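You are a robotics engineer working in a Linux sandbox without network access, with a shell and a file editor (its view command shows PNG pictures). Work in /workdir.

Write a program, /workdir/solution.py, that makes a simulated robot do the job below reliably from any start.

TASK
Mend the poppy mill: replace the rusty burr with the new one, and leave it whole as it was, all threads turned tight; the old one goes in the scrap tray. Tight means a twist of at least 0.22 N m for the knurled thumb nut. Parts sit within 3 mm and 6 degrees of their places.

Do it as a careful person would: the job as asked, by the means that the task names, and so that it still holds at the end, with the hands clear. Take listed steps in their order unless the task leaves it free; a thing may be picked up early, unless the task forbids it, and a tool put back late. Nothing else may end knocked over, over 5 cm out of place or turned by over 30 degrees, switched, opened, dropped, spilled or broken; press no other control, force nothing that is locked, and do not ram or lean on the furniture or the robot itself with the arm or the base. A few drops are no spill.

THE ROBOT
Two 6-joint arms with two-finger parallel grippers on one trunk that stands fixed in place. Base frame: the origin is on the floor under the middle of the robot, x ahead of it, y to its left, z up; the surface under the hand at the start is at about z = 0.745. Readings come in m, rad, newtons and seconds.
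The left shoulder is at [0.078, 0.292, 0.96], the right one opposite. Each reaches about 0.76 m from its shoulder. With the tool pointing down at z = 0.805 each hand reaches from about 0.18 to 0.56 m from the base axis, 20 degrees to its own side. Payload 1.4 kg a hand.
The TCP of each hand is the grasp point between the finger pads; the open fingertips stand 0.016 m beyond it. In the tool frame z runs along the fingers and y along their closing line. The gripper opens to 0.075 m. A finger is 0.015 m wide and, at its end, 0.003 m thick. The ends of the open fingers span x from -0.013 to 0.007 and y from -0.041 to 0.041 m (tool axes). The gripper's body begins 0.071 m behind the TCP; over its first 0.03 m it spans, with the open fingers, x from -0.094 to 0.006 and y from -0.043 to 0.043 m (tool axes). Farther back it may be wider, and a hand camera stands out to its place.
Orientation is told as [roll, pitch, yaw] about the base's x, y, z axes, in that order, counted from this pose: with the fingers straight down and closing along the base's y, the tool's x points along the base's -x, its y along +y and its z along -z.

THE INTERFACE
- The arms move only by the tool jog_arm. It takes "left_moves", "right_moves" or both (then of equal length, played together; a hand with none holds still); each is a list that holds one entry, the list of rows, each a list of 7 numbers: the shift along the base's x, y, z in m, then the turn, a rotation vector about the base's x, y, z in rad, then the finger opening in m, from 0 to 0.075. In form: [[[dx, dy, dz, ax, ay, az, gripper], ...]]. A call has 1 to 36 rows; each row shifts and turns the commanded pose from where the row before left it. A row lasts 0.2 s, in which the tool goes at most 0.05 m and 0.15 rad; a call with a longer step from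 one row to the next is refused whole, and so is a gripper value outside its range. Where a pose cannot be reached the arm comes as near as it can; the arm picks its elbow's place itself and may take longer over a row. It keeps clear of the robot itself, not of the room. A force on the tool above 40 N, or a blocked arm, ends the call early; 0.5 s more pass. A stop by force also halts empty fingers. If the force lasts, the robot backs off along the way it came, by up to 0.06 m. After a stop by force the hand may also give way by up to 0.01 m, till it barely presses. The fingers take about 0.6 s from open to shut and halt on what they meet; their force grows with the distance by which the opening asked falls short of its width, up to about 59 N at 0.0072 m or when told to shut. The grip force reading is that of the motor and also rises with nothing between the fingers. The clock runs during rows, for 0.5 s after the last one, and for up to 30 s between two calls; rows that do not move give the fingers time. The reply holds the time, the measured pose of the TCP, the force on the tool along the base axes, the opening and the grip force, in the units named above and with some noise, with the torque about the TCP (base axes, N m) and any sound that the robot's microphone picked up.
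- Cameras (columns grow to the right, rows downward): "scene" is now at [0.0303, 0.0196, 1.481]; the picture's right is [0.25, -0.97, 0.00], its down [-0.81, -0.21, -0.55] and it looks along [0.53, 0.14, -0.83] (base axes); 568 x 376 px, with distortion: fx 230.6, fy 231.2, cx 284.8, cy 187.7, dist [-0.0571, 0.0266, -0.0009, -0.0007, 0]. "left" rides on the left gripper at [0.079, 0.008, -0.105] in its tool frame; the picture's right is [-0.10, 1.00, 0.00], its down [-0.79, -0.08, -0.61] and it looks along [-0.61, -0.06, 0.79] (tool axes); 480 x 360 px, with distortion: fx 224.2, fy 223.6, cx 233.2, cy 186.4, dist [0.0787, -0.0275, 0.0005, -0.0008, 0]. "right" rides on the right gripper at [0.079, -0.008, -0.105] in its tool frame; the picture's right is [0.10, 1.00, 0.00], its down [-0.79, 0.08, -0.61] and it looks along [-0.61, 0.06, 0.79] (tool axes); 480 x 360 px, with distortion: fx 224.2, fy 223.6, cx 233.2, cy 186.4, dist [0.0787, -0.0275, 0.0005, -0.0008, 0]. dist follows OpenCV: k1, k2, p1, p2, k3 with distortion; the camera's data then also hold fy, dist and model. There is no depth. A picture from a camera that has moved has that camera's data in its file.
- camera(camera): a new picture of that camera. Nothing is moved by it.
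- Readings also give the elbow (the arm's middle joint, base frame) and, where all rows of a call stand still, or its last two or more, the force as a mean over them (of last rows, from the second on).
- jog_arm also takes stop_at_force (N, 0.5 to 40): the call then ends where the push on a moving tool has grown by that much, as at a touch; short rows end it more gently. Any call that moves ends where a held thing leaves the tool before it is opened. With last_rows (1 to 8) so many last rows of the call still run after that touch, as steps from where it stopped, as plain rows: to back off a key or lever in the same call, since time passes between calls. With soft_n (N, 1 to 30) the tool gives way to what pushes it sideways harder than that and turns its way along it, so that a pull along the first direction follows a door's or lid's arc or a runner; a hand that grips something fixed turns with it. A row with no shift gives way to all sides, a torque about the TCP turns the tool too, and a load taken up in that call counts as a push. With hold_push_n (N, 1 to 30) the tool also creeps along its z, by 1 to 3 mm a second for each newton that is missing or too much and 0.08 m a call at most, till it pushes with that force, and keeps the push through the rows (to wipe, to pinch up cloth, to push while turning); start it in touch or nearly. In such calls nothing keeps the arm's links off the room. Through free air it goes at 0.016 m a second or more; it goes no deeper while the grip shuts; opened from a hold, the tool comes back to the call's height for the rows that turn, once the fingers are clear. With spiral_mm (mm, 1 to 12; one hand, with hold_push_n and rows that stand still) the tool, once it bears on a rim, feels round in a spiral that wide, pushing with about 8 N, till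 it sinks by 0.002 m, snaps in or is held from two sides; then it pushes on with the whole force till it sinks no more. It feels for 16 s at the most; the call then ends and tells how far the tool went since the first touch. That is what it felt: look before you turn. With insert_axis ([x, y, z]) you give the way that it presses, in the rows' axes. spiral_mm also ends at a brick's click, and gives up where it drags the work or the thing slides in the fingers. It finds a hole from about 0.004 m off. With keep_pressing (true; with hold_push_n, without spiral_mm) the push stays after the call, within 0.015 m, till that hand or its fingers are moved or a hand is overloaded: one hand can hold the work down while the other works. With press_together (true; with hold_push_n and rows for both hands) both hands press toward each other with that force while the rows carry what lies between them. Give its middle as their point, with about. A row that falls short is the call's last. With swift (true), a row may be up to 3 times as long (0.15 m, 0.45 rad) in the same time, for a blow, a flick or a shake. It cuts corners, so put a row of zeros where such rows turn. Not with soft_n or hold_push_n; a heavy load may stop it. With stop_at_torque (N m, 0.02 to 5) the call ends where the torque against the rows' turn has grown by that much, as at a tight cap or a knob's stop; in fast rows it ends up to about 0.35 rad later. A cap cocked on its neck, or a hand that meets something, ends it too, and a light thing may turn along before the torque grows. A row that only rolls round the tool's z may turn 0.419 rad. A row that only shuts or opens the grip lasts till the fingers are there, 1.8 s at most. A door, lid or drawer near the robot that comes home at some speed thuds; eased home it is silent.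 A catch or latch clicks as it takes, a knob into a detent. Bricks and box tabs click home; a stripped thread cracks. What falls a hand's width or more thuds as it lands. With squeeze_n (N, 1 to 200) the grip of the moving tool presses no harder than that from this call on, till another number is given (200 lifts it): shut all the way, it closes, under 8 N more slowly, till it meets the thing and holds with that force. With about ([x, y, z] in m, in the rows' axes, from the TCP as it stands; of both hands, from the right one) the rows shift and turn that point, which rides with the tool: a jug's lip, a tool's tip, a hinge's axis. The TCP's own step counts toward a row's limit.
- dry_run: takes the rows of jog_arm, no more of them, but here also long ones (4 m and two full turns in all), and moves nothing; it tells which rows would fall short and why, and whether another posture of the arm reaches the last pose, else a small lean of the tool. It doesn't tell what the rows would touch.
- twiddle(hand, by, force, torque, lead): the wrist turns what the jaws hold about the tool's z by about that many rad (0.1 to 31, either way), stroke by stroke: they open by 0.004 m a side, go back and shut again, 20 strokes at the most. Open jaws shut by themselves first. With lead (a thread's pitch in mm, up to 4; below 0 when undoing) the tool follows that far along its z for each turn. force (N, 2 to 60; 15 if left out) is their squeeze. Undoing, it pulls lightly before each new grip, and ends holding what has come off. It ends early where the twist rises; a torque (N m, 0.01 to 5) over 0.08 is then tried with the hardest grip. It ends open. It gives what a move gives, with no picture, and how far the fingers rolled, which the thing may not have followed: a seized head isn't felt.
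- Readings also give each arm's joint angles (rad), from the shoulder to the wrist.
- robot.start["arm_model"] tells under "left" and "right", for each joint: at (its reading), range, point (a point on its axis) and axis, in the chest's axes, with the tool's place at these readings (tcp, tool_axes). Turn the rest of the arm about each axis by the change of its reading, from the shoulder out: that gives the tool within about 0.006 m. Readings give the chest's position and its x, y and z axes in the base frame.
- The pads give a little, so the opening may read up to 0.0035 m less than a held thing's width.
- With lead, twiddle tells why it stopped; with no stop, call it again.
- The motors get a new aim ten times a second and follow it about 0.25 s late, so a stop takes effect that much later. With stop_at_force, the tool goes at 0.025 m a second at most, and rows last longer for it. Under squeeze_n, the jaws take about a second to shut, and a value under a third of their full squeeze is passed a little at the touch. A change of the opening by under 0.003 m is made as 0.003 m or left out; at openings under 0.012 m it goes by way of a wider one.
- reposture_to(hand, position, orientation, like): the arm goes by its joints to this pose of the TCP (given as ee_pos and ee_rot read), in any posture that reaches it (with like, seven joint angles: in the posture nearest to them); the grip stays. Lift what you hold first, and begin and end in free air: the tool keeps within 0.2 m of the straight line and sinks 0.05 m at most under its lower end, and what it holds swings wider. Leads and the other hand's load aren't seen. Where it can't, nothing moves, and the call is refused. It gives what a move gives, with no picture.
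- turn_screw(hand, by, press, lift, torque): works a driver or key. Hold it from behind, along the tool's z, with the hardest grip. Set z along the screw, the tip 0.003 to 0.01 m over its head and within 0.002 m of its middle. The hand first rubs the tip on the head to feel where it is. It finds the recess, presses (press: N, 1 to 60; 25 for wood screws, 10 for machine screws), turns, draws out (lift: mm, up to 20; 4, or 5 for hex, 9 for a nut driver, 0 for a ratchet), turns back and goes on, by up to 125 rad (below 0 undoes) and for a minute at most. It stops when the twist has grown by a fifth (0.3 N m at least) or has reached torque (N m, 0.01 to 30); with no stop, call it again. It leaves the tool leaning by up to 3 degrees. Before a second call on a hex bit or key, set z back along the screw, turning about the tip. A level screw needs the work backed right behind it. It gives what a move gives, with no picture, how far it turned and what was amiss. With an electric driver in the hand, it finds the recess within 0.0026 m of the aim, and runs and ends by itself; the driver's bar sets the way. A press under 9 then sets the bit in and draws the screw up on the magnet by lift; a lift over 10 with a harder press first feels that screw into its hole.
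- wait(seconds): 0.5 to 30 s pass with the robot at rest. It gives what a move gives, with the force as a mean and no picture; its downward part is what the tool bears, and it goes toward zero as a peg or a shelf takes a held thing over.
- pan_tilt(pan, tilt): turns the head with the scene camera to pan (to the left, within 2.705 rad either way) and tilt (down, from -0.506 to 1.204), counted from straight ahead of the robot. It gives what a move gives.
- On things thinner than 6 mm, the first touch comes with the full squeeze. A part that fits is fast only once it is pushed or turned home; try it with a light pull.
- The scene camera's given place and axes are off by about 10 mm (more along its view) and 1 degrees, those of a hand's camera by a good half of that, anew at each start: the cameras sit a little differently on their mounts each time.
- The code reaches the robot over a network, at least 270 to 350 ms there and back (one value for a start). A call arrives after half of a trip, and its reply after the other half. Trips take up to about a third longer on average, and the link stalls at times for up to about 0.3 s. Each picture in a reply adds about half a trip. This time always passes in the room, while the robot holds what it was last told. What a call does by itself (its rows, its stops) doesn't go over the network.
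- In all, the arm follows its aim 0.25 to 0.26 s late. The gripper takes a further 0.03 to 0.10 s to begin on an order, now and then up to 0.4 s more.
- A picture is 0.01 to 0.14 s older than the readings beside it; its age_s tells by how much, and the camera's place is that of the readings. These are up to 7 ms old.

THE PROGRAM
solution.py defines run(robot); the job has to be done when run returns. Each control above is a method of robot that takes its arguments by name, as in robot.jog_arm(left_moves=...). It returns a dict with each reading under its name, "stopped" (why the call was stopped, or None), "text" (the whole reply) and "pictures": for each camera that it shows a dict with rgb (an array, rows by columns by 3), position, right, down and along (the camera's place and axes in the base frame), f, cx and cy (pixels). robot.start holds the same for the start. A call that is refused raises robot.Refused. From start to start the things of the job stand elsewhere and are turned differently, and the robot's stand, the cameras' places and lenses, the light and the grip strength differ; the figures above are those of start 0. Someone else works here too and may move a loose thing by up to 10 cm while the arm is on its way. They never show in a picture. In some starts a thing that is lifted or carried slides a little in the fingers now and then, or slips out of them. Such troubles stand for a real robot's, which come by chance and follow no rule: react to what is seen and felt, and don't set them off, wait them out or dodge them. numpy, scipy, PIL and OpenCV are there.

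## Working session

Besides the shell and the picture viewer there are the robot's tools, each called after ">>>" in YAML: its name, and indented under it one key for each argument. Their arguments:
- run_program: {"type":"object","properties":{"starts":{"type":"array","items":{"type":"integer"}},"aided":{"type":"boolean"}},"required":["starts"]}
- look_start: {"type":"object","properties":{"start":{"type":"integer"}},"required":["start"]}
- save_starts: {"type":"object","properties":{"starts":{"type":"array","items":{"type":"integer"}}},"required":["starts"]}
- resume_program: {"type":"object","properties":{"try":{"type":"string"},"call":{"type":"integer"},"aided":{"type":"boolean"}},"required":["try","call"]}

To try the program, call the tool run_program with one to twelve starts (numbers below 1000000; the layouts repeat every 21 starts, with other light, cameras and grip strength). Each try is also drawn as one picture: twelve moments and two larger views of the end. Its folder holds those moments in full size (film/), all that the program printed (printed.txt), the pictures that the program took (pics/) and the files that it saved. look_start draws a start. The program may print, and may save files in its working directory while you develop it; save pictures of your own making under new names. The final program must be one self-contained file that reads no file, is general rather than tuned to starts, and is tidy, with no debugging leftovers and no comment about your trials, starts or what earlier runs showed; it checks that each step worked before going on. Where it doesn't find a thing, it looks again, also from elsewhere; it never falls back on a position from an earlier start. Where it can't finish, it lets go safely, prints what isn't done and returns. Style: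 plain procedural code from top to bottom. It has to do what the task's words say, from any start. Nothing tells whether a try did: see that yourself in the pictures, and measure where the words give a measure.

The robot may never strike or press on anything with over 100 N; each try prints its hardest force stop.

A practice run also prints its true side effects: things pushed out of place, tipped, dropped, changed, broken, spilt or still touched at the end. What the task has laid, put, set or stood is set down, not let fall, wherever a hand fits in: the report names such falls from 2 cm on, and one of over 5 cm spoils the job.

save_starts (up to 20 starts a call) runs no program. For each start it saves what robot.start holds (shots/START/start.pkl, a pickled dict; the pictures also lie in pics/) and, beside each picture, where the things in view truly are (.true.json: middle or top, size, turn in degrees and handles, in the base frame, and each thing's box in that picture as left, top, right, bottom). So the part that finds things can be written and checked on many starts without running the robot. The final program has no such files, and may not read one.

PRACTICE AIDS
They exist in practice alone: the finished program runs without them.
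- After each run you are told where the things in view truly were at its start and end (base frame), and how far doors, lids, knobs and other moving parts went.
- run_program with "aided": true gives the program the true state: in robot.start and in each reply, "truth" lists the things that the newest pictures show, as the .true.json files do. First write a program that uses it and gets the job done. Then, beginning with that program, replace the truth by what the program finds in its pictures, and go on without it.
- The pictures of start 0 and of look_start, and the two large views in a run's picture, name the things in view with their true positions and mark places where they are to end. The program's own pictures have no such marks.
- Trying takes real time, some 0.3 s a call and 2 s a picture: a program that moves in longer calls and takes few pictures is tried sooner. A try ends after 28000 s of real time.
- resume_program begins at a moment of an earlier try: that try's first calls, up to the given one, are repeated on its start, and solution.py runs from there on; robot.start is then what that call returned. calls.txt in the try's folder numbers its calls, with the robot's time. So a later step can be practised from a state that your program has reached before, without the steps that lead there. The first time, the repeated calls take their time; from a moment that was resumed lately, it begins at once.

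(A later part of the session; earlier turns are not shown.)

```bash
cd /workdir && cat ed.py && cat > /tmp/e.py <<'E'
import sys; sys.path.insert(0,'/workdir')
from ed import *
rep('''LEAST_MOVE = np.array([0.0015, 0.003, 0.004, 0.003, 0.003, 0.003])
''','''LEAST_MOVE = np.array([0.0015, 0.003, 0.004, 0.003, 0.003, 0.003])
LOAD_SAG = np.array([0.0, 0.003, 0.003, 0.008, 0.008, 0.0])
ELBOW_LIMIT = 2.5
''')
rep('''def make_thing(name, bands, hue, seat=0, grip=0, width=0, bore=0, marks=None, extras=(), power=2):
    """Sizes in mm. A band''','''def make_thing(name, bands, hue, seat=0, grip=0, width=0, bore=0, marks=None, extras=(), power=2, weight=0):
    """Sizes in mm, weight in N. A band''')
rep('''bore=bore * MM, marks=marks, power=power,
''','''bore=bore * MM, marks=marks, power=power, weight=weight,
''')
rep("seat=42, grip=9.5, width=54, bore=4.5, marks=rings([-16, 16], 2.7, 12))","seat=42, grip=11.5, width=54, bore=4.5, marks=rings([-16, 16], 2.7, 12))")
rep("54, 10.5, 54, 4.5, rings([-16, 16], 2, 20))","54, 12.5, 54, 4.5, rings([-16, 16], 2, 20))")
rep("68, 31, 57, marks=crank_marks(), extras=crank)","68, 31, 57, marks=crank_marks(), extras=crank, weight=4.5)")
rep("116, 9.5, 24, 5)","116, 12, 24, 5)")
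rep("128, 10.5, 35, 4)","128, 12, 35, 4)")
rep("143, 10.5, 18)","143, 12.5, 18)")
rep('''    low, high = np.array(model["range"])[JOINTS].T
''','''    low, high = np.array(model["range"])[JOINTS].T
    high[2] = min(high[2], ELBOW_LIMIT)
''')
rep("part=None, checked_at=None)","part=None, load=0.0, checked_at=None)")
rep("forward(arm, q + errors[0:6] + errors[6:12] * reach + errors[12:18] * wrist)","forward(arm, q + errors[0:6] + (errors[6:12] + LOAD_SAG * arm.load) * reach + errors[12:18] * wrist)")
rep('''        part, arm.part = arm.part, None
''','''        part, arm.part, arm.load = arm.part, None, 0.0
''')
rep('''def drive(arm''','''def aim_for(arm, q, push=0.0):
    """The aim that holds the arm in a posture while it bears its load and pushes down with a force."""
    weight = arm.part.weight if arm.part else 0.0
    return q + arm.bias + (weight - push) * forward(arm, q)[2][2] / STIFFNESS


def drive(arm''')
rep('''        commands.append(q + arm.bias + arm.friction * way + LAG * (ahead - behind) / 0.4)
    weight = -push * true_pose(arm, path[-1])[2][2] / STIFFNESS
    commands.append(path[-1] + arm.bias + arm.friction * way + weight)
''','''        commands.append(aim_for(arm, q) + arm.friction * way + LAG * (ahead - behind) / 0.4)
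    commands.append(aim_for(arm, path[-1], push) + arm.friction * way)
    arm.load = arm.part.weight if arm.part and push <= 0 else 0.0
''')
rep("fresh = arm.q + arm.bias + change + 0.6 * arm.friction * way - push * J[2] / STIFFNESS","fresh = aim_for(arm, arm.q, push) + change + 0.6 * arm.friction * way")
rep('''    part, arm.part, arm.checked_at = arm.part, None, None
''','''    part, arm.part, arm.load, arm.checked_at = arm.part, None, 0.0, None
''')
rep('''    go(arm, *held_pose(arm, world.foot.p + (AXLE_TOP + 0.009) * UP, yaw), step=0.015, free=False)
    if part.p[2] < AXLE_TOP:
        raise Trouble(f"the {part.name} does not come off")
''','''    for pull in (0, 3, 7):
        go(arm, *held_pose(arm, world.foot.p + (AXLE_TOP + 0.009) * UP, yaw), step=0.015, push=-pull, free=False)
        if part.p[2] > AXLE_TOP + 0.002:
            break
    else:
        raise Trouble(f"the {part.name} does not come off")
''')
func('grip_nut','''def grip_nut(yaw, lean):
    """Swing the open hand to a yaw and shut it on the nut. The hand aims off by as much as it
    missed the nut before."""
    arm, nut = world.left, world.nut
    p = nut.p + NUT_GRIP * UP
    set_fingers(arm, 0.062)
    if abs(wrap(yaw - yaw_of(arm.R))) > 0.1:
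        swing(arm, p + world.nut_aim, yaw, lean, 0.42, free=False)
        world.nut_aim = np.clip(world.nut_aim + 0.8 * (p - arm.p), -0.008, 0.008)
    if norm(p - arm.p) > 0.003:
        go_exactly(arm, p, attitude(yaw, lean), 0.002)
    set_fingers(arm, 0.0)
    if abs(arm.width - nut.width) > 0.004:
        raise Trouble("the nut is not between the fingers")
''')
func('swing','''def swing(arm, p, yaw, lean, swing_step, **options):
    """Turn the hand about an upright axis through a point."""
    out = bearing(arm, p)
    path = [arm.q]
    for share in np.linspace(0, 1, 13)[1:]:
        between = (1 - share) * (out + wrap(yaw_of(arm.R) - out)) + share * yaw
        path.append(joints_for(arm, p, attitude(between, lean), path[-1])[0])
    return drive(arm, pace(arm, path, 0.06, swing_step), swift=True, **options)
''')
rep('''    go(arm, world.nut.p + 0.0095 * UP, attitude(yaw, lean), step=0.015)
''','''    go(arm, world.nut.p + NUT_GRIP * UP, attitude(yaw, lean), step=0.015)
    world.nut_aim = np.zeros(3)
''')
rep('''        height = grip_nut(low, lean)
        swing(arm, high, lean, height + stroke * PITCH, 0.3, free=False)
        nut.p = np.r_[nut.p[:2], min(nut.p[2] + stroke * PITCH, nut.seat + FREE_TURNS * PITCH)]
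''','''        grip_nut(low, lean)
        nut.p = np.r_[nut.p[:2], min(nut.p[2] + stroke * PITCH, nut.seat + FREE_TURNS * PITCH)]
        swing(arm, nut.p + NUT_GRIP * UP, high, lean, 0.3, free=False)
''')
rep('''        height, yaw, felt = grip_nut(high, lean), high, 0.0
''','''        grip_nut(high, lean)
        yaw, felt = high, 0.0
''')
rep("swing(arm, yaw, lean, nut.p[2] + 0.0095, 0.3, free=False)","swing(arm, nut.p + NUT_GRIP * UP, yaw, lean, 0.3, free=False)")
rep("TWIST = 0.40\n","NUT_GRIP = 0.0105\nTWIST = 0.40\n")
func('take_apart','''def take_off(part):
    """Take the topmost part off the mill and leave it on the table."""
    if part.place == "mill":
        if part is world.nut:
            unscrew(FREE_TURNS + 0.3 - (part.p[2] - part.seat) / PITCH)
        if part is world.hopper:
            world.hopper_yaw = yaw_of(part.R)
        for _ in range(4):
            if pull_off(part):
                break
            unscrew(1.0)
        else:
            raise Trouble("the nut does not come off")
    if part.place == "hand" and part is world.old:
        set_down(world.left, *first(handover_spots(), "hand over the rusty burr"))
    if part.place == "hand":
        park(part, world.foot.p - 0.12 * heading(bearing(world.left, world.foot.p)))
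''')
func('build_up','''def finish():
    rest(world.left)
''')
func('run','''def plan():
    """The steps of the job, each with what it acts on and the words for it."""
    parts = [world.runner, world.hopper, world.collar, world.nut, world.cap]
    steps = [(survey, [], "finding the things")]
    steps += [(take_off, [part], f"taking off the {part.name}") for part in parts[::-1] + [world.old]]
    steps += [(scrap_rusty_burr, [], "putting the rusty burr in the scrap tray")]
    steps += [(put_on, [part], f"putting on the {part.name}") for part in [world.new] + parts]
    steps.insert(-1, (screw_down, [], "turning the nut tight"))
    return steps + [(finish, [], "checking the mill")]


def attempt(step, parts):
    step(*parts)


def run(robot):
    set_up(robot)
    for step, parts, _ in plan():
        attempt(step, parts)
''')
E
python /tmp/e.py
cat > dev.py <<'E'
"""development harness: builds sol.py, records, keeps checkpoints, replays and logs"""
import sys,os,pickle,importlib.util,traceback,time,glob
import numpy as np, cv2
from scipy.spatial.transform import Rotation as Rot
np.set_printoptions(precision=1,suppress=True,linewidth=220)
def source(): return ''.join(open(f).read() for f in sorted(glob.glob('/workdir/src/*.py')))
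def load(text=None,path='/tmp/sol_%d.py'%os.getpid()):
    open(path,'w').write(text or source())
    spec=importlib.util.spec_from_file_location('sol',path); m=importlib.util.module_from_spec(spec); spec.loader.exec_module(m); return m
class End(BaseException): pass
class Refused(Exception): pass
def folder(run): return glob.glob(f'/workdir/runs/{run}*')[0]
def records(folder):
    out=[]
    with open(folder+'/rec.pkl','rb') as f:
        while True:
            try: out.append(pickle.load(f))
            except Exception: return out
def pack(r):
    r=dict(r); r['pictures']={k:{**p,'rgb':cv2.imencode('.png',p['rgb'],[cv2.IMWRITE_PNG_COMPRESSION,1])[1]} for k,p in r.get('pictures',{}).items()}; return r
def unpack(r):
    r=dict(r); r['pictures']={k:{**p,'rgb':cv2.imdecode(p['rgb'],1)} for k,p in r.get('pictures',{}).items()}; return r
class Robot:
    """live, or replaying a record whose first entry is call n0"""
    def __init__(s,live=None,old=None,n0=0,save=None):
        s.live=live; s.old=old; s.n=s.n0=n0; s.f=open(save,'wb') if save else None
        s.Refused=live.Refused if live else Refused; s.truth={}; s.seen={}; s.t=0; s.last=None; s.log=print
        s.start=unpack(old[0][2]) if old else live.start; s.put('start',{'n0':n0},s.start)
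    def put(s,k,kw,r):
        if s.f: pickle.dump((k,kw,pack(r)),s.f); s.f.flush()
        s.t=r.get('time_s',s.t); s.reply=r
        if 'left_width' in r: s.last=r
        if r.get('pictures'):
            s.seen={t['name']:t for t in r.get('truth',[]) if 'centre' in t}; s.truth.update(s.seen)
    def __getattr__(s,k):
        def call(**kw):
            if s.live: r=getattr(s.live,k)(**kw)
            else:
                if s.n+1-s.n0>=len(s.old): raise End('end of record')
                k0,kw0,r=s.old[s.n+1-s.n0]
                if k0!=k or any((h+'_moves' in kw)!=(h+'_moves' in kw0) for h in('left','right')): raise End(f'replay diverges at {s.n+1}: {k0} vs {k}')
                r=unpack(r)
            s.n+=1; s.put(k,kw,r)
            x=' | '.join(l for l in r.get('text','').split('\n') if l and not l.startswith(('time_s','left_','right_','chest','head pan','left j','right j','stops so')))
            if k=='jog_arm' and (r['stopped'] or x): s.log('  !!',x[:260])
            return r
        return call
def save_state(sol,r,index,path):
    w={k:v for k,v in vars(sol.world).items() if k!='robot'}; pickle.dump(dict(world=w,index=index,n=r.n,truth=r.truth),open(path,'wb'))
STATE=('p','R','place','left_at')
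def load_state(sol,r,path):
    """the saved state, with the constants of the present code"""
    st=pickle.load(open(path,'rb')); W=sol.world; start=pickle.load(open('/workdir/shots/0/start.pkl','rb'))
    class R0: pass
    R0.start=start; sol.set_up(R0); fresh=dict(vars(W)); vars(W).update(st['world']); W.robot=r; r.truth={**st['truth'],**r.truth}
    for k,v in fresh.items():
        if hasattr(v,'bands'):
            old=getattr(W,k); vars(old).update({a:b for a,b in vars(v).items() if a not in STATE and (a in CONST or a not in vars(old))})
        elif hasattr(v,'side'):
            old=getattr(W,k); vars(old).update({a:b for a,b in vars(v).items() if a not in vars(old) or a in('low','high')})
    return st['index']
CONST=('bands','hue','seat','grip','width','bore','marks','power','weight','extras')
def play(sol,r,f,state=None,main=None,keep=True,until=None,draw=None,data=None,stop=None):
    import hooks
    first=load_state(sol,r,state) if state else 0
    hooks.install(sol,r,f,draw,stop,data); plan,attempt=sol.plan,sol.attempt; count=[first]
    def counted(step,parts):
        if keep: save_state(sol,r,count[0],f'state_{r.n}.pkl')
        if until is not None and count[0]>=until: raise End(f'before step {until}')
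        r.log('=== step',count[0]); count[0]+=1; return attempt(step,parts)
    sol.attempt=counted; sol.plan=lambda:plan()[first:]
    if state: sol.set_up=lambda robot:None
    try: (main or (lambda sol,r:sol.run(r)))(sol,r)
    except End as e: print('End',e); print('End',e,file=f)
    except Exception as e: traceback.print_exc(file=f,limit=-3); print('EXC',repr(e)[:200])
    f.flush()
def run(robot,resume=None,main=None,patch=None,**options):
    text=source(); open('sol.py','w').write(text); sol=load(text); t=time.time()
    r=Robot(robot,None,resume[1] if resume else 0,'rec.pkl')
    if patch: patch(sol,r)
    play(sol,r,open('log.txt','w'),resume and f'{folder(resume[0])}/state_{resume[1]}.pkl',main,**options)
    print('calls',r.n,'t',r.t,'real',round(time.time()-t))
E
cat > replay.py <<'E'
import sys,os,shutil,dev
def replay(run,at=None,draw=None,out=None,data=None,own=False,patch=None):
    folder=dev.folder(run); sol=dev.load(open(folder+'/sol.py').read() if own else None); old=dev.records(folder); n0=old[0][1].get('n0',0); at=n0 if at is None else at
    r=dev.Robot(None,old[at-n0:],at)
    if draw: shutil.rmtree(draw,ignore_errors=True); os.makedirs(draw)
    if patch: patch(sol,r)
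    dev.play(sol,r,open(out or '/tmp/replay.txt','w'),at and f'{folder}/state_{at}.pkl',keep=False,draw=draw,data=data); return sol
if __name__=='__main__': replay(sys.argv[1],int(sys.argv[2]) if len(sys.argv)>2 and sys.argv[2].isdigit() else None,'/workdir/d',own='own' in sys.argv)
E
cat > /tmp/mk.py <<'E'
import sys; sys.path.insert(0,'/workdir')
import dev
for run in('024_start0','024_start12','024_start2'):
    fo=dev.folder(run); sol=dev.load(open(fo+'/sol.py').read()); r=dev.Robot(None,dev.records(fo)); r.log=lambda *a:None
    po=sol.pull_off
    def p(part):
        if part.name=='hopper': dev.save_state(sol,r,4,f'{fo}/state_{r.n}.pkl'); print(run,r.n); raise dev.End()
        return po(part)
    sol.pull_off=p
    try: sol.run(r)
    except dev.End: pass
E
python /tmp/mk.py; ls shots/0 | head; sed -i "s/'take_off','find_mill'/'take_off','find_mill'/" hooks.py
cat > solution.py <<'E'
import sys
sys.path.insert(0,'/workdir')
import dev
def run(robot):
    dev.run(robot,resume=('024_start0',161),until=8)
E
```

```text
import glob
def rep(old,new,count=1):
    hits=[f for f in sorted(glob.glob('/workdir/src/*.py')) if old in open(f).read()]
    n=sum(open(f).read().count(old) for f in hits)
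    assert n==count or (count==0 and n),(n,old[:70])
    for f in hits:
        s=open(f).read().replace(old,new); open(f,'w').write(s)
def func(name,new):
    import re
    for f in sorted(glob.glob('/workdir/src/*.py')):
        s=open(f).read(); m=re.search(r'^def '+name+r'\(.*?(?=^\S|\Z)',s.replace('\n','\n'),re.S|re.M)
        if m:
            a=m.start(); m2=re.search(r'^\S',s[a+1:],re.M); k=s.index('\n',a); m2=re.search(r'^\S',s[k:],re.M); b=k+m2.start() if m2 else len(s)
            open(f,'w').write(s[:a]+(new.strip('\n')+('\n\n\n' if m2 else '\n') if new.strip() else '')+s[b:]); return
    raise KeyError(name)
024_start0 161
024_start12 147
024_start2 99
pics
start.pkl
```

>>> resume_program:
  try: "024_start0"
  call: 161
  aided: true

```text
start 0: the program ran to its end; ended at 423 s after 80 calls; force stops 0; side effects: pm rusty is still touched; picture: runs/025_start0/film.png
truly, at the start (base frame, m): poppy mill foot middle [0.441, 0.165, 0.821], turned -83.0 degrees; new burr middle [0.528, 0.369, 0.757], turned -105.0 degrees; dark runner middle [0.441, 0.165, 0.809], turned -83.0 degrees; brass hopper middle [0.441, 0.165, 0.837], turned -83.0 degrees; mill crank middle [0.445, 0.131, 0.868], turned -83.0 degrees; thrust collar middle [0.441, 0.165, 0.867], turned -83.0 degrees; knurled thumb nut middle [0.441, 0.165, 0.88], turned -83.0 degrees; axle cap middle [0.441, 0.165, 0.896], turned -83.0 degrees; rusty burr middle [0.441, 0.165, 0.793], turned -83.0 degrees; scrap top [0.543, -0.088, 0.749], turned -113.0 degrees; serviette middle [0.544, -0.363, 0.766], its own corners [[0.512, -0.341, 0.746], [0.521, -0.447, 0.746], [0.634, -0.363, 0.757], [0.534, -0.266, 0.746]], 22% lying open; scrap tray middle [0.543, -0.088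, 0.756], turned -113.0 degrees; spares board middle [0.528, 0.369, 0.75], turned -105.0 degrees
truly, at the end (base frame, m): poppy mill foot middle [0.441, 0.165, 0.821], turned -83.0 degrees; new burr middle [0.528, 0.369, 0.757], turned -105.0 degrees; dark runner middle [0.242, 0.135, 0.755], turned -97.0 degrees; brass hopper middle [0.263, 0.307, 0.769], turned 29.0 degrees; mill crank middle [0.293, 0.324, 0.8], turned 29.0 degrees; thrust collar middle [0.263, 0.227, 0.751], turned -84.0 degrees; knurled thumb nut middle [0.34, 0.267, 0.752], turned 79.0 degrees; axle cap middle [0.318, 0.205, 0.753], turned -83.0 degrees; rusty burr middle [0.285, -0.067, 0.767], turned -121.0 degrees; scrap top [0.543, -0.088, 0.749], turned -113.0 degrees; scrap tray middle [0.543, -0.088, 0.756], turned -113.0 degrees; spares board middle [0.528, 0.369, 0.75], turned -105.0 degrees; serviette middle [0.544, -0.363, 0.766], its own corners [[0.512, -0.341, 0.746], [0.521, -0.447, 0.746], [0.634, -0.363, 0.757], [0.534, -0.266, 0.746]], 22% lying open
EXC Trouble('the right hand cannot reach')
calls 241 t 422.8 real 178
```

```bash
cd /workdir && cut -c1-230 runs/025_start0/log.txt
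```

```text
161 289.9  === step 4
161 289.9  > take_off hopper
161 289.9    > pull_off hopper
162 295.9      drive 23 push 0 p=[ -0.4   0.3 127.3] yaw=-82 w=75.0 miss [-0.4  0.3 -1.7] 
163 295.9      mill True share=0.83 n=207 d=[-0.3 -0.4 -0.7][-0.2  0.1 -0.2] sd=0.07 sweep=0.76 | 
164 298.2      drive 3 push 0 p=[  1.2  -0.9 101.1] yaw=-82 w=75.0 miss [ 1.2 -0.9  2.1] 
167 301.3      nudge miss [-0.7 -0.4 -0.6]
168 302.8      fingers 0.0 p=[-0.3 -0.9 97.5] yaw=-82 w=54.5
169 304.7      drive 4 push -4 p=[ -1.4   1.  106.2] yaw=-82 w=54.5 miss [-0.2  1.6  3.4] part=[-1.8  2.1 76.8]
170 307.5      drive 9 push 0 p=[ -1.6   0.7 186.3] yaw=-82 w=54.5 miss [-1.7  1.6 -4.2] part=[ -2.2   1.8 156.8]
171 307.5      held True share=0.62 n=57 d=[-0.1  0.2  1. ][ 1.3 -0.2 -0. ] sd=0.40 hold [ 0.9 -0.1 28.4] lean 0.9
171 307.5      mill True share=1.00 n=119 d=[-3.   1.9 -1.4][ 0.5  0.3 -0.1] sd=0.27 sweep=0.96 | hopper rel=[  0.1   1.6 182.5] yaw=-82.1 tilt=[ 0.5 -1.3] ERR=[-0.9  1.6  0.5] tyaw=-83.0 ttilt=1
171 307.5    > park hopper [344. 196.   0.]
171 307.5      > set_down left [280. 300.   0.] 0.524
172 313.0        drive 18 push 0 p=[-176.9  142.6   41.8] yaw=30 w=54.5 miss [-0.7 -2.7  1.4] part=[-177.2  141.9   13.4]
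173 314.6        drive 3 push 2.5 p=[-176.4  143.8   29.9] yaw=30 w=54.5 miss [-1.1 -1.5  1.8] part=[-176.7  143.2    1.5]
174 316.1        fingers 0.075 p=[-176.3  143.1   30. ] yaw=30 w=75.0
175 317.6        drive 2 push 0 p=[-176.3  142.9   77.7] yaw=30 w=75.0 miss [ 0.1 -0.2  0.7] 
175 317.6        > find_on_table left hopper 0.001
176 317.6          table True share=0.72 n=72 d=[-0.6 -0.9  0.6][-0.2 -0.3 -0. ] sd=0.44 sweep=0.69 hopper rel=[-177.3  142.2   25.5] yaw=30.2 tilt=[0. 0.] ERR=[0.7 0.2 1.5] tyaw=29.0 ttilt=0
176 317.6  === step 5
176 317.6  > take_off runner
176 317.6    > pull_off runner
177 321.7      drive 12 push 0 p=[ 1.   0.6 95. ] yaw=75 w=75.0 miss [ 1.   0.6 -1.5] 
178 321.7      mill True share=0.92 n=182 d=[-0.6 -2.3 -0.1][ 0.1 -0.1  0.2] sd=0.05 sweep=0.92 | 
178 321.7      yaw 0.7268918007612228 runner rel=[ 0.  0. 64.] yaw=-83.4 tilt=[0. 0.] ERR=[ 0.  0. -0.] tyaw=-84.0 ttilt=0
179 324.1      drive 3 push 0 p=[ 0.9  2.1 66.3] yaw=75 w=75.0 miss [ 0.9  2.1 -0.2] 
184 329.4      nudge miss [ 0.5 -0.2  1. ]
185 331.0      fingers 0.0 p=[ 0.1 -0.3 67.7] yaw=75 w=53.2
186 332.6      drive 3 push -4 p=[-1.2 -0.6 72.8] yaw=75 w=53.2 miss [-1.1 -0.3 -2.9] part=[-1.2 -0.4 59.1]
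187 335.9      drive 11 push 0 p=[ -1.9   0.7 161.5] yaw=75 w=53.2 miss [ -1.8   0.9 -13.2] part=[ -2.2   1.  147.8]
188 337.3      drive 2 push -3 p=[ -1.3   0.4 170.5] yaw=75 w=53.2 miss [-1.2  0.6 -4.1] part=[ -1.3   0.7 156.9]
189 337.3      held True share=0.81 n=64 d=[0.6 2.5 1.1][ 0.3 -0.2 -0. ] sd=0.57 hold [-7.3  0.1 10.6] lean -22.1
189 337.3      mill True share=1.00 n=74 d=[-0.7  0.3  0.7][-0.1  0.3 -0. ] sd=0.32 sweep=0.91 | runner rel=[ -0.5   0.3 167.1] yaw=-83.4 tilt=[-0.  -0.5] ERR=[-1.5  0.3  1.1] tyaw=-83.0 ttilt=1
189 337.3    > park runner [344. 196.   0.]
189 337.3      > set_down left [260. 120.   0.] 1.082
190 341.5        drive 12 push 0 p=[-201.6  -35.4   20.1] yaw=62 w=53.2 miss [-3.8  2.4 -4.5] part=[-200.5  -32.7    7.5]
191 343.0        drive 2 push 2.5 p=[-198.7  -36.    13.5] yaw=62 w=53.2 miss [-0.9  1.7  1.9] part=[-197.6  -33.5    0.9]
192 344.5        fingers 0.075 p=[-199.9  -35.7   12.2] yaw=62 w=75.0
193 346.0        drive 2 push 0 p=[-200.1  -35.4   44.1] yaw=62 w=75.0 miss [-0.2  0.3  0.4] 
193 346.0        > find_on_table left runner 0.001
194 346.0          table True share=0.92 n=79 d=[2.  0.1 1. ][0.1 0.2 0. ] sd=0.56 sweep=0.79 runner rel=[-198.   -33.4   11.8] yaw=-96.9 tilt=[0. 0.] ERR=[ 1.  -3.4  1.8] tyaw=-97.0 ttilt=0
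194 346.0  === step 6
194 346.0  > take_off rusty burr
194 346.0    > pull_off rusty burr
195 350.2      drive 13 push 0 p=[ 0.2  0.1 84.1] yaw=75 w=75.0 miss [0.2 0.1 0.6] 
196 350.2      mill True share=0.92 n=201 d=[ 0.5  0.9 -0.4][ 0.2 -0.  -0.1] sd=0.05 sweep=0.90 | 
196 350.2      yaw 0.5809483130772909 rusty burr rel=[ 0.  0. 48.] yaw=-82.3 tilt=[0. 0.] ERR=[-1.  0. -0.] tyaw=-84.0 ttilt=0
197 352.8      drive 4 push 0 p=[ 1.2 -2.1 56.2] yaw=75 w=75.0 miss [ 1.2 -2.1  2.7] 
203 359.1      nudge miss [ 0.3 -0.1  1.6]
204 360.6      fingers 0.0 p=[-0.3  0.5 55.8] yaw=75 w=53.0
205 362.5      drive 4 push -4 p=[-0.4 -0.1 61.1] yaw=75 w=53.0 miss [-0.5 -0.5 -2.7] part=[-0.7 -0.5 47.3]
206 365.9      drive 12 push 0 p=[ -1.6   1.3 164.4] yaw=75 w=53.0 miss [ -1.7   0.9 -10.4] part=[ -2.1   1.  150.6]
207 367.4      drive 2 push -3 p=[ -0.8   0.9 170. ] yaw=75 w=53.0 miss [-0.9  0.5 -4.7] part=[ -1.    0.6 156.3]
208 367.4      held True share=0.85 n=68 d=[0.  0.1 1.6][ 0. -0. -0.] sd=0.59 hold [-3.9 -0.  11.6] lean -20.2
208 367.4      mill True share=1.00 n=60 d=[-0.7  0.4  0.7][0.1 0.1 0. ] sd=0.43 sweep=0.89 | rusty burr rel=[  0.4   0.8 162.9] yaw=-82.3 tilt=[ 0.4 -0.1] ERR=[-0.6  0.8  1.9] tyaw=-83.0 ttilt=1
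208 367.4    > set_down left [300. -80.   0.] 0.650
209 372.0      drive 14 push 0 p=[-158.5 -234.8   21.2] yaw=37 w=53.0 miss [-2.2  0.2 -3. ] part=[-158.9 -234.9    9. ]
210 373.5      drive 2 push 2.5 p=[-155.9 -235.9   14.8] yaw=37 w=53.0 miss [ 0.5 -0.9  3.6] part=[-156.1 -236.1    2.6]
211 374.5      fingers 0.075 p=[-156.5 -234.7   13.8] yaw=37 w=75.0
212 375.9      drive 2 push 0 p=[-156.2 -234.1   41.5] yaw=37 w=75.0 miss [ 0.3  0.6 -2.7] 
212 375.9      > find_on_table left rusty burr 0.001
213 375.9        table True share=0.94 n=81 d=[0.5 0.3 1.6][-0.5  0.2  0. ] sd=0.56 sweep=0.68 rusty burr rel=[-155.6 -235.9   10.2] yaw=-120.2 tilt=[0. 0.] ERR=[ 1.4 -2.9  4.2] tyaw=-121.0 ttilt=0
213 375.9  === step 7
213 375.9  > scrap_rusty_burr
214 381.8    drive 21 push 0 p=[-217.9  315.3  220.3] yaw=34 w=75.0 miss [-1.3  0.5  0.3] 
214 381.8    > calibrate right 
215 385.9      drive 15 push 0 p=[-106.3 -140.6  229.8] yaw=49 w=75.0 miss [-2.8  0.4 -0.2] 
216 385.9      camera True share=0.94 n=90 d=[ 4.5  3.1 -1. ][ 0.7 -0.4 -0.5] sd=0.13 [  73.7  -10.4 -113.4]
217 385.9      mill True share=0.86 n=188 d=[ -6.1   9.4 -20.9][-9.   2.9  1.9] sd=0.22 sweep=0.77 | 
218 389.5      drive 4 push 0 p=[-127.4 -230.9  193.8] yaw=79 w=75.0 miss [-0.4 -0.5 -1.2] 
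219 389.5      mill True share=0.84 n=108 d=[-1.7 -0.5 -0.5][-0.2 -0.2  0.3] sd=0.26 sweep=0.82 | 
220 392.6      drive 7 push 0 p=[-162.6 -110.   196.5] yaw=19 w=75.0 miss [-1.3 -0.1  1.5] 
221 392.6      mill False share=0.71 n=188 d=[-6.  -2.  -7.4][1.9 3.3 0.8] sd=0.15 sweep=0.95 | 
222 395.1      drive 4 push 0 p=[ -95.7 -137.5  195.5] yaw=49 w=75.0 miss [ 2.  -0.2  0.5] 
223 395.1      mill True share=0.81 n=189 d=[-2.7 -4.9 -5.3][0.4 1.4 1.4] sd=0.17 sweep=0.92 | 
224 398.6    drive 8 push 0 p=[  -9.3 -321.7  134.8] yaw=21 w=75.0 miss [-2.3 -2.3 -5.1] 
224 398.6    > find_on_table right scrap tray 0.005
225 398.6      table True share=0.74 n=108 d=[ 21.4  10.1 -20.3][-0.7 -1.5  6.4] sd=0.36 sweep=0.85 scrap tray rel=[ 112.5 -274.7   -9.3] yaw=156.4 tilt=[0. 0.] ERR=[ 10.5 -21.7 -20.3] tyaw=-113.0 ttilt=0
225 398.6    > pick_up right rusty burr 
226 402.6      drive 11 push 0 p=[-159.5 -237.4   41.6] yaw=42 w=75.0 miss [-3.9 -1.5 -4.5] 
226 402.6      > find_on_table right rusty burr 0.005
227 402.6        table False  sweep=0.26 rusty burr rel=[-155.6 -235.9   10.2] yaw=-120.2 tilt=[0. 0.] ERR=[ 1.4 -2.9  4.2] tyaw=-121.0 ttilt=0
228 405.8        drive 8 push 0 p=[-202.7 -298.3  158.8] yaw=43 w=75.0 miss [-1.4 -0.8 -1.2] 
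229 405.8        table True share=0.83 n=90 d=[  6.4  11.5 -19.5][ 0.8 -0.8 -0. ] sd=0.59 sweep=0.80 rusty burr rel=[-170.4 -248.2   -9.3] yaw=-120.2 tilt=[0. 0.] ERR=[-13.4 -15.2 -15.3] tyaw=-121.0 ttilt=0
230 409.3      drive 9 push 0 p=[-172.6 -250.2   24. ] yaw=42 w=75.0 miss [-2.2 -2.  -2.6] 
230 409.3      > find_on_table right rusty burr 0.005
231 409.3        table True share=0.78 n=89 d=[0.4 2.5 1.5][ 4.  -3.7  0. ] sd=0.33 sweep=0.88 rusty burr rel=[-189.9 -258.2   -7.8] yaw=-120.3 tilt=[0. 0.] ERR=[-32.9 -25.2 -13.8] tyaw=-121.0 ttilt=0
232 413.2      drive 11 push 0 p=[-188.9 -257.6   27.3] yaw=44 w=75.0 miss [ 1.   0.6 -0.9] 
232 413.2      > find_on_table right rusty burr 0.005
233 413.2        table True share=0.85 n=89 d=[-0.1  1.8  2.1][ 4.3 -3.6 -0. ] sd=0.32 sweep=0.87 rusty burr rel=[-190.  -258.9   -5.8] yaw=-120.3 tilt=[0. 0.] ERR=[-33.  -25.9 -11.8] tyaw=-121.0 ttilt=0
234 415.5      drive 3 push 0 p=[-190.9 -261.     0.6] yaw=44 w=75.0 miss [-0.9 -2.1  0.9] 
238 419.6      nudge miss [0.7 0.6 0.7]
239 421.1      fingers 0.0 p=[-188.7 -258.7    0.4] yaw=44 w=52.5
240 422.8      drive 3 push 0 p=[-187.2 -257.7   15.8] yaw=44 w=52.5 miss [1.5 1.  0.4] part=[-188.  -258.5    3.6]
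241 422.8    held True share=0.99 n=69 d=[-1.7 -1.6  1.3][ 5.4 -5.2  0. ] sd=0.21 hold [ 8.4 -0.   7.6] lean 23.1
241 422.8    EXC Trouble('the right hand cannot reach')
Traceback (most recent call last):
  File "/workdir/hooks.py", line 27, in g
    try: out=fn(*a,**k)
             ~~^^^^^^^^
  File "/tmp/sol_3676.py", line 1173, in scrap_rusty_burr
    travel(arm, *held_pose(arm, tray.p + 0.05 * UP, yaw))
    ~~~~~~^^^^^^^^^^^^^^^^^^^^^^^^^^^^^^^^^^^^^^^^^^^^^^^
  File "/tmp/sol_3676.py", line 381, in travel
    raise Trouble(f"the {arm.name} hand cannot reach")
sol.Trouble: the right hand cannot reach
```

View /workdir/runs/025_start0/film.png

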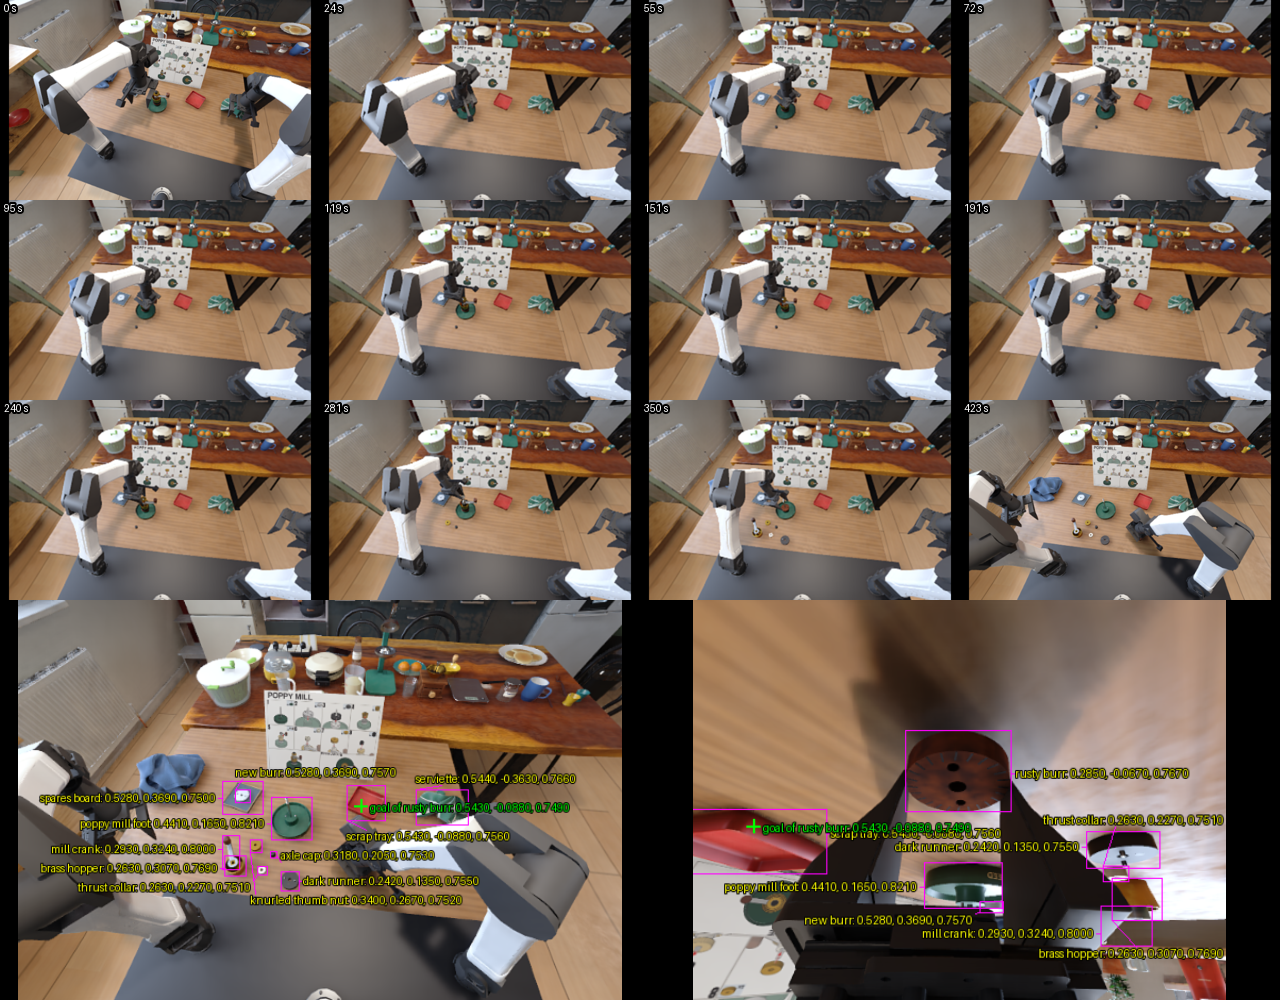

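```bash
cd /workdir && python replay.py 025_start0 213 && ls d && python mont.py v/a.png 4 0.8 d/217_mill.png d/219_mill.png d/221_mill.png d/223_mill.png d/225_table.png d/229_table.png d/231_table.png d/241_held.png
```

```text
EXC Trouble('the right hand cannot reach')
216_fingers.png
217_mill.png
219_mill.png
221_mill.png
223_mill.png
225_table.png
229_table.png
231_table.png
233_table.png
241_held.png
```

View /workdir/v/a.png

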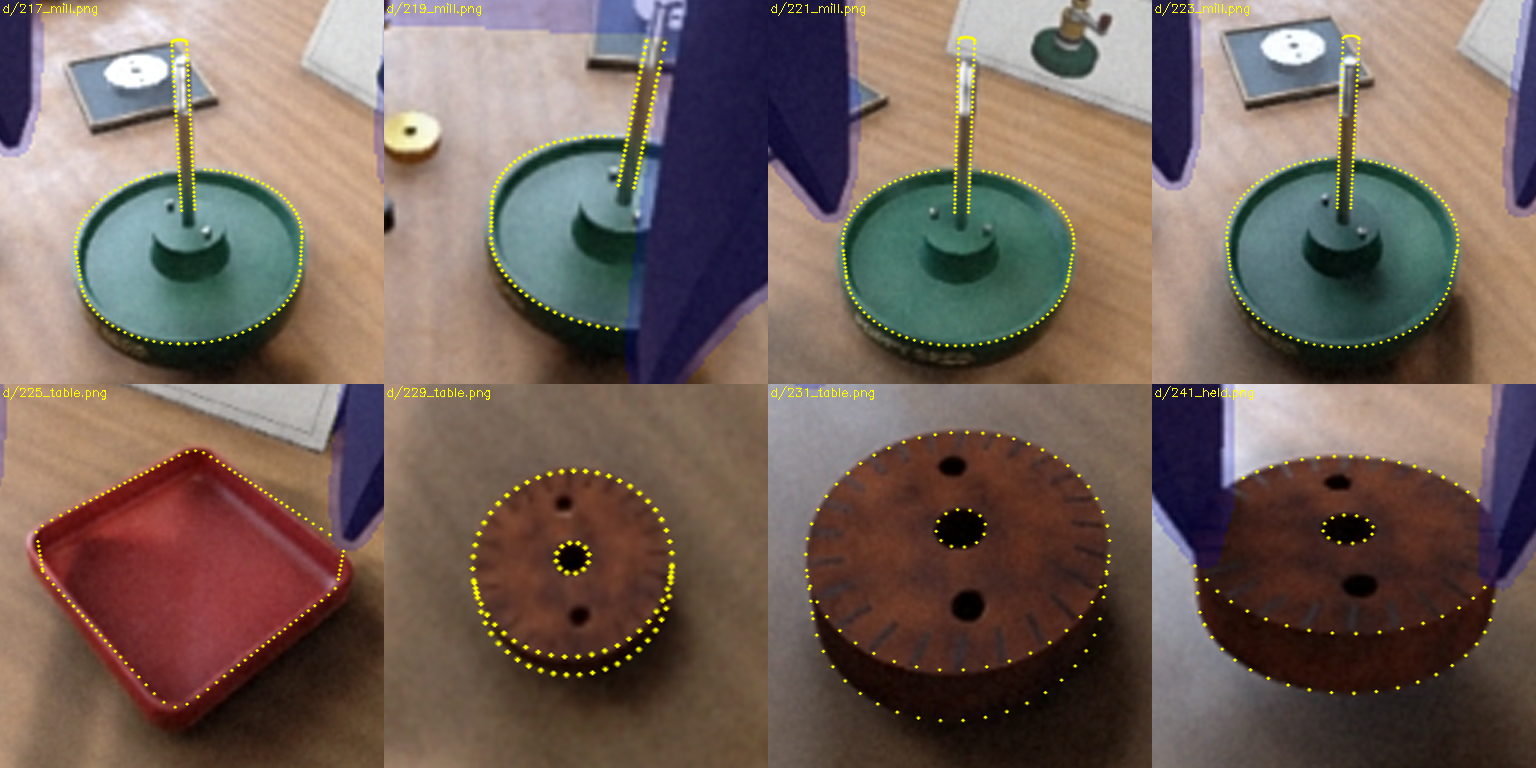

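```bash
cd /workdir && cat > /tmp/e.py <<'E'
import sys; sys.path.insert(0,'/workdir')
from ed import *
rep('''                           p=None, R=np.eye(3), place="table", left_at=None)''','''                           p=None, R=np.eye(3), doubt=0.0, place="table")''')
rep("marks=rings([-16, 16], 2.7, 12))","marks=rings([-16, 16], 2.7, 12),\n                weight=2.2)")
rep("54, 12.5, 54, 4.5, rings([-16, 16], 2, 20))","54, 12.5, 54, 4.5, rings([-16, 16], 2, 20),\n                              weight=2.6)")
rep("116, 12, 24, 5)","116, 12, 24, 5, weight=0.3)")
rep("128, 12, 35, 4)","128, 12, 35, 4, weight=0.8)")
rep('''def masked(view, things):
    """The view with these things blanked out."""
    result = SimpleNamespace(**vars(view))
    result.mask = view.mask.copy()
''','''def altered(original, **changes):
    return SimpleNamespace(**{**vars(original), **changes})


def masked(view, things):
    """The view with these things blanked out."""
    result = altered(view, mask=view.mask.copy())
''')
func('sight_on_table','')
func('sight_mill','''def forget_remainder(arm):
    """What was learnt of the arm's errors near one posture fades as the arm leaves that posture."""
    fade = np.ones(len(arm.errors))
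    fade[REMAINDER] = 0.0 if arm.checked_at is None else np.exp(-norm(arm.q - arm.checked_at) / 0.6)
    arm.errors = arm.errors * fade
    arm.doubt = arm.doubt * np.outer(fade, fade) + np.diag((1 - fade ** 2) * (ERROR_SPREAD * (2.5 if arm.part else 1)) ** 2)
    set_joints(arm, arm.q)


def fit_upright(view, thing, shape, doubt, change, doubt_left):
    """Fit a thing from a rough start. The foot and the tray, which have strong edges within
    their outline, are first fitted by their hue alone."""
    plain = thing in (world.foot, world.tray)

    def edges_at(change, levels=99):
        edges = outline(view, shape, change)
        edges.tint[edges.level == 0] = plain * thing.hue / norm(thing.hue)
        return select(edges, edges.shown & (edges.level < levels) & ((edges.level != 1) | (not plain)))

    if plain:
        change, doubt_left, _ = refine(altered(view, rgb=100 * view.logs), lambda change: edges_at(change, 1),
                                       doubt, change, (10, 5, 3))
    change = change + scatter(view, edges_at(change), 2 * doubt_left)
    return refine(view, edges_at, doubt, change, (3, 2, 2))


def sight(arm, view, thing, reach=0.0):
    """Find a thing that stands on the table, where it was or within a reach of that. The fit
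    corrects both the thing's place and the arm's errors. Tells whether the thing was seen."""
    forget_remainder(arm)
    place_view(arm, view)
    others = [mill_shape() if other is world.foot else other for other in world.things
              if other is not thing and other.place in ("table", "hand")]
    clear = masked(view, others)
    slopes = -error_slopes(arm)
    slopes[:3] += np.cross(slopes[3:].T, thing.p - arm.p).T
    arm_doubt = slopes @ arm.doubt @ slopes.T
    score, p, R = sweep(clear, thing, reach + 3 * np.sqrt(arm_doubt[0, 0] + arm_doubt[1, 1] + thing.doubt ** 2) + 0.004)
    if score < 0.5:
        return False

    across = np.c_[np.linalg.svd([p - view.p])[2][1:], np.zeros((2, 3))]
    offset, blur = across[:, :3] @ (p - thing.p), (0.1 * thing.bands[0, 0] + 0.7 * MM) ** 2 * np.eye(2)
    own = np.diag(np.square([thing.doubt, thing.doubt, 0.1 * thing.doubt, 0, 0, 5 * DEG * (thing.power > 2)]) + 1e-10)
    if reach and offset @ solve(across @ (arm_doubt + own) @ across.T + blur, offset) > 16:
        own[0, 0] = own[1, 1] = reach ** 2
    doubt = arm_doubt + own
    gain = doubt @ across.T @ inv(across @ doubt @ across.T + blur)
    shape = mill_shape() if thing is world.foot else altered(thing, R=R)
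    change, doubt_left, share = fit_upright(clear, thing, shape, doubt, gain @ offset, doubt - gain @ across @ doubt)
    if share < 0.55 or change @ solve(doubt, change) > 60:
        return False

    gain = arm.doubt @ slopes.T @ inv(doubt)
    arm.errors = arm.errors + gain @ change
    arm.doubt = arm.doubt - gain @ (doubt - doubt_left) @ gain.T
    arm.checked_at = arm.q
    set_joints(arm, arm.q)
    place_view(arm, view)
    moved = own @ solve(doubt, change)
    thing.p, thing.R, thing.doubt = thing.p + moved[:3] * [1, 1, 0], turn(moved[5] * UP) @ R, min(thing.doubt, 3 * MM)
    move_mill(world.foot.p)
    return True
''')
rep("views += [view] * sight_mill(arm, view)","views += [view] * sight(arm, view, thing)")
rep('''def calibrate(arm, angles):
    """Look at the mill from several sides (yaw, lean) to learn the arm's errors. Gives the views."""''','''def calibrate(arm, thing, height, angles):
    """Look at a thing from several sides (yaw, lean) to learn the arm's errors. Gives the views."""''')
rep("gaze(arm, world.foot.p + 0.05 * UP, yaw * DEG * arm.side, lean * DEG, 0.195 if views else 0.23)",
    "gaze(arm, thing.p + 0.25 * height * UP, yaw * DEG * arm.side, lean * DEG, height + (0 if views else 0.035))")
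rep('camera does not make out the mill")','camera does not make out the {thing.name}")')
rep("    if not sight_mill(arm, view):","    if not sight(arm, view, world.foot):")
func('find_on_table','''def find_on_table(arm, thing):
    """Look for a thing from where the hand is, then from above and from other sides."""
    for yaw, lean, reach in ((None, None, 0.02), (0, 5, 0.12), (60, 0, 0.12), (-60, 0, 0.2)):
        if yaw is not None:
            gaze(arm, thing.p, yaw * DEG, lean * DEG, 0.16)
        view = look(arm)
        if sight(arm, view, thing, reach):
            return view
    raise Trouble(f"the {thing.name} cannot be found")
''')
rep('''    arm.part, arm.checked_at, part.place, part.left_at = part, None, "hand", None''','''    arm.part, arm.checked_at, part.place = part, None, "hand"''')
rep('''def release(arm, place):
    part, arm.part, arm.load, arm.checked_at = arm.part, None, 0.0, None
    part.place, part.R = place, turn(yaw_of(part.R) * UP)
''','''def release(arm, place, p):
    part, arm.part, arm.load, arm.checked_at = arm.part, None, 0.0, None
    part.place, part.p, part.R, part.doubt = place, p, turn(yaw_of(part.R) * UP), 3 * MM
''')
rep('''    part.left_at = arm, arm.q, arm.hold_p
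    release(arm, "table")
''','''    release(arm, "table", np.r_[part.p[:2], place[2]])
''')
rep("find_on_table(arm, part, MM)","find_on_table(arm, part)")
func('recall_height','')
rep("    height_doubt = recall_height(arm, part)\n","")
rep("find_on_table(arm, part, height_doubt)","find_on_table(arm, part)")
rep('''        release(arm, "mill")
        part.p = world.foot.p + start * UP
''','''        release(arm, "mill", world.foot.p + start * UP)
''')
rep('''    release(arm, "mill")
    part.p = world.foot.p + seat * UP
''','''    release(arm, "mill", world.foot.p + seat * UP)
''')
rep("calibrate(world.left, [(0, 10)","calibrate(world.left, world.foot, 0.195, [(0, 10)")
rep('''    world.foot.R = np.eye(3)
''','''    world.foot.R, world.new.doubt, world.tray.doubt = np.eye(3), 0.015, 0.015
''')
rep("masked(view, [part, SimpleNamespace(**{**vars(mill_shape()), \"bands\": mill_shape().bands[-1:]})])","masked(view, [part, altered(mill_shape(), bands=mill_shape().bands[-1:])])")
func('tray_attitude','''def tray_attitude(leans, spare):
    """An attitude in which the right hand reaches over the scrap tray with a length to spare."""
    arm = world.right
    p = world.tray.p + 0.06 * UP + spare * heading(bearing(arm, world.tray.p))
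    return first((choice for choice in ahead(arm, p, leans) if joints_for(arm, p, attitude(*choice))[1] > 0.03),
                 "reach the scrap tray")


def tray_lean():
    return tray_attitude(np.array([24, 30, 36, 42]) * DEG, 0.025)[1]
''')
rep('''    lean = tray_attitude()[1]
    for spot''','''    lean = tray_lean()
    for spot''')
func('scrap_rusty_burr','''def scrap_rusty_burr():
    arm, burr, tray = world.right, world.old, world.tray
    rest(world.left)
    if burr.place == "table":
        calibrate(arm, burr, 0.09, [(0, 10), (-30, 25)])
        gaze(arm, tray.p, 0, 20 * DEG, 0.12)
        find_on_table(arm, tray)
        lean = tray_lean()
        if not pick_up(arm, burr, lambda: attitudes(arm, burr, burr.p, ahead(arm, burr.p, [lean]))):
            raise Trouble("the right hand cannot reach the rusty burr")
        sight_held(arm, look(arm))
    for _ in range(4):
        aimed_at, yaw = tray.p, tray_attitude([held_lean(arm)], 0.0)[0]
        travel(arm, *held_pose(arm, tray.p + 0.045 * UP, yaw))
        find_on_table(arm, tray)
        if norm(tray.p - aimed_at) < 0.015:
            break
    tray.place = "filled"
    set_down(arm, tray.p + 0.004 * UP, yaw)
    if norm((burr.p - tray.p)[:2]) > 0.035:
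        raise Trouble("the rusty burr is not in the scrap tray")
    tray.place, burr.place = "table", "tray"
    rest(arm)
''')
s=open('/workdir/hooks.py').read()
s=s.replace('''    def on_mill(out,arm,view):
        log('mill',out,res(),last.get('sweep',''),'|',vs(arm.part)); pic('mill')
        if out: keep('mill',sol.mill_shape(),view,arm)
        last.clear()''','''    def on_sight(out,arm,view,thing,reach=0):
        mill=thing is W.foot
        log('mill' if mill else 'table',out,res(),last.get('sweep',''),'|',vs(arm.part if mill else thing)); pic('mill' if mill else 'table')
        if out: keep('mill' if mill else 'table',sol.mill_shape() if mill else thing,view,arm)
        last.clear()''').replace("wrap('sight_mill',on_mill)","wrap('sight',on_sight)")
open('/workdir/hooks.py','w').write(s)
s=open('/workdir/dev.py').read()
s=s.replace("    return st['index']","""    if 'doubt' not in vars(pickle.load(open(path,'rb'))['world']['old']):
        for t in W.things:
            if t.place=='table' and t is not W.foot: t.doubt=.015 if t in(W.new,W.tray) else .003; t.p=np.r_[t.p[:2],.006*(t is W.new)]
    return st['index']""")
open('/workdir/dev.py','w').write(s)
E
python /tmp/e.py && cat > /tmp/t.py <<'E'
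import sys; sys.path.insert(0,'/workdir')
import dev,hooks,numpy as np,shutil,os
run='025_start0'; fo=dev.folder(run); old=dev.records(fo); sol=dev.load(); r=dev.Robot(None,old[213-161:],213); dev.load_state(sol,r,fo+'/state_213.pkl')
shutil.rmtree('/workdir/d'); os.makedirs('/workdir/d'); hooks.install(sol,r,sys.stdout,'/workdir/d'); W=sol.world; a=W.right
def at(n):
    r.n=n-1; k=n-1
    while 'left_width' not in old[k-161][2] or old[k-161][0]=='camera': k-=1
    sol.read(old[k-161][2])
at(216); sol.calibrate_camera(a)
if sys.argv[1]=='mill':
  for n in(217,219,221,223): at(n); sol.sight(a,sol.look(a),W.foot)
for n,t in((229,W.old),(231,W.old),(225,W.tray),(233,W.old)): at(n); sol.sight(a,sol.look(a),t)
E
python /tmp/t.py none; python /tmp/t.py mill; python mont.py v/a.png 4 0.8 d/217_mill.png d/219_mill.png d/221_mill.png d/223_mill.png d/225_table.png d/229_table.png d/231_table.png d/233_table.png
```

```text
216   0.0  camera True share=0.94 n=90 d=[ 4.5  3.1 -1. ][ 0.7 -0.4 -0.5] sd=0.13 [  73.7  -10.4 -113.4]
229   0.0  table True share=0.89 n=90 d=[-13.7   5.8  -9.6][-0.   1.6  0. ] sd=0.99 sweep=0.81 | rusty burr rel=[-155.8 -235.7    6. ] yaw=-120.2 tilt=[0. 0.] ERR=[ 1.2 -2.7 -0. ] tyaw=-121.0 ttilt=0
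231   0.0  table True share=0.84 n=88 d=[-2.8  7.6  2. ][-2.5 -2.2  1.4] sd=0.29 sweep=0.93 | rusty burr rel=[-156.5 -233.6    6. ] yaw=-120.2 tilt=[0. 0.] ERR=[ 0.5 -0.6 -0. ] tyaw=-121.0 ttilt=0
225   0.0  table True share=0.92 n=110 d=[ 5.3  0.6 -9.5][-0.1  0.9 -3.4] sd=0.27 sweep=0.85 | scrap tray rel=[ 107.3 -258.    11. ] yaw=66.5 tilt=[0. 0.] ERR=[ 5.3 -5.  -0. ] tyaw=-113.0 ttilt=0
233   0.0  table True share=0.84 n=89 d=[0.7 0.1 0.7][-0.  -0.2  0.1] sd=0.23 sweep=0.93 | rusty burr rel=[-156.2 -233.5    6. ] yaw=-120.2 tilt=[0. 0.] ERR=[ 0.8 -0.5 -0. ] tyaw=-121.0 ttilt=0
216   0.0  camera True share=0.94 n=90 d=[ 4.5  3.1 -1. ][ 0.7 -0.4 -0.5] sd=0.13 [  73.7  -10.4 -113.4]
217   0.0  mill True share=0.75 n=172 d=[-10.6   3.  -19.3][-2.7 -0.7  2.8] sd=0.35 sweep=0.77 | 
219   0.0  mill True share=0.80 n=112 d=[ 0.4 -0.4 -0.2][-0.2 -0.  -0.2] sd=0.39 sweep=0.85 | 
221   0.0  mill True share=0.74 n=189 d=[-0.8  0.2  0.1][-0.4  0.3  0.4] sd=0.12 sweep=0.95 | 
223   0.0  mill True share=0.75 n=189 d=[-0.1 -0.6 -1.6][-0.1  0.4  0.2] sd=0.12 sweep=0.93 | 
229   0.0  table True share=0.86 n=90 d=[-8.3  6.8  0.3][ 0.1  0.  -1.6] sd=0.31 sweep=0.74 | rusty burr rel=[-157.1 -233.9    6. ] yaw=-120.2 tilt=[0. 0.] ERR=[-0.1 -0.9 -0. ] tyaw=-121.0 ttilt=0
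231   0.0  table True share=0.84 n=89 d=[-1.2  4.2  0.6][ 0.3 -0.3 -0.4] sd=0.20 sweep=0.92 | rusty burr rel=[-157.5 -231.6    6. ] yaw=-120.2 tilt=[0. 0.] ERR=[-0.5  1.4 -0. ] tyaw=-121.0 ttilt=0
225   0.0  table True share=0.92 n=110 d=[ 6.2  7.2 -6.2][ 0.1  0.4 -2.7] sd=0.21 sweep=0.87 | scrap tray rel=[ 108.4 -252.9   11. ] yaw=67.3 tilt=[0. 0.] ERR=[ 6.4  0.1 -0. ] tyaw=-113.0 ttilt=0
233   0.0  table True share=0.84 n=90 d=[0.4 0.1 0.2][ 0.1 -0.1 -0. ] sd=0.20 sweep=0.93 | rusty burr rel=[-157.2 -231.5    6. ] yaw=-120.2 tilt=[0. 0.] ERR=[-0.2  1.5 -0. ] tyaw=-121.0 ttilt=0
```

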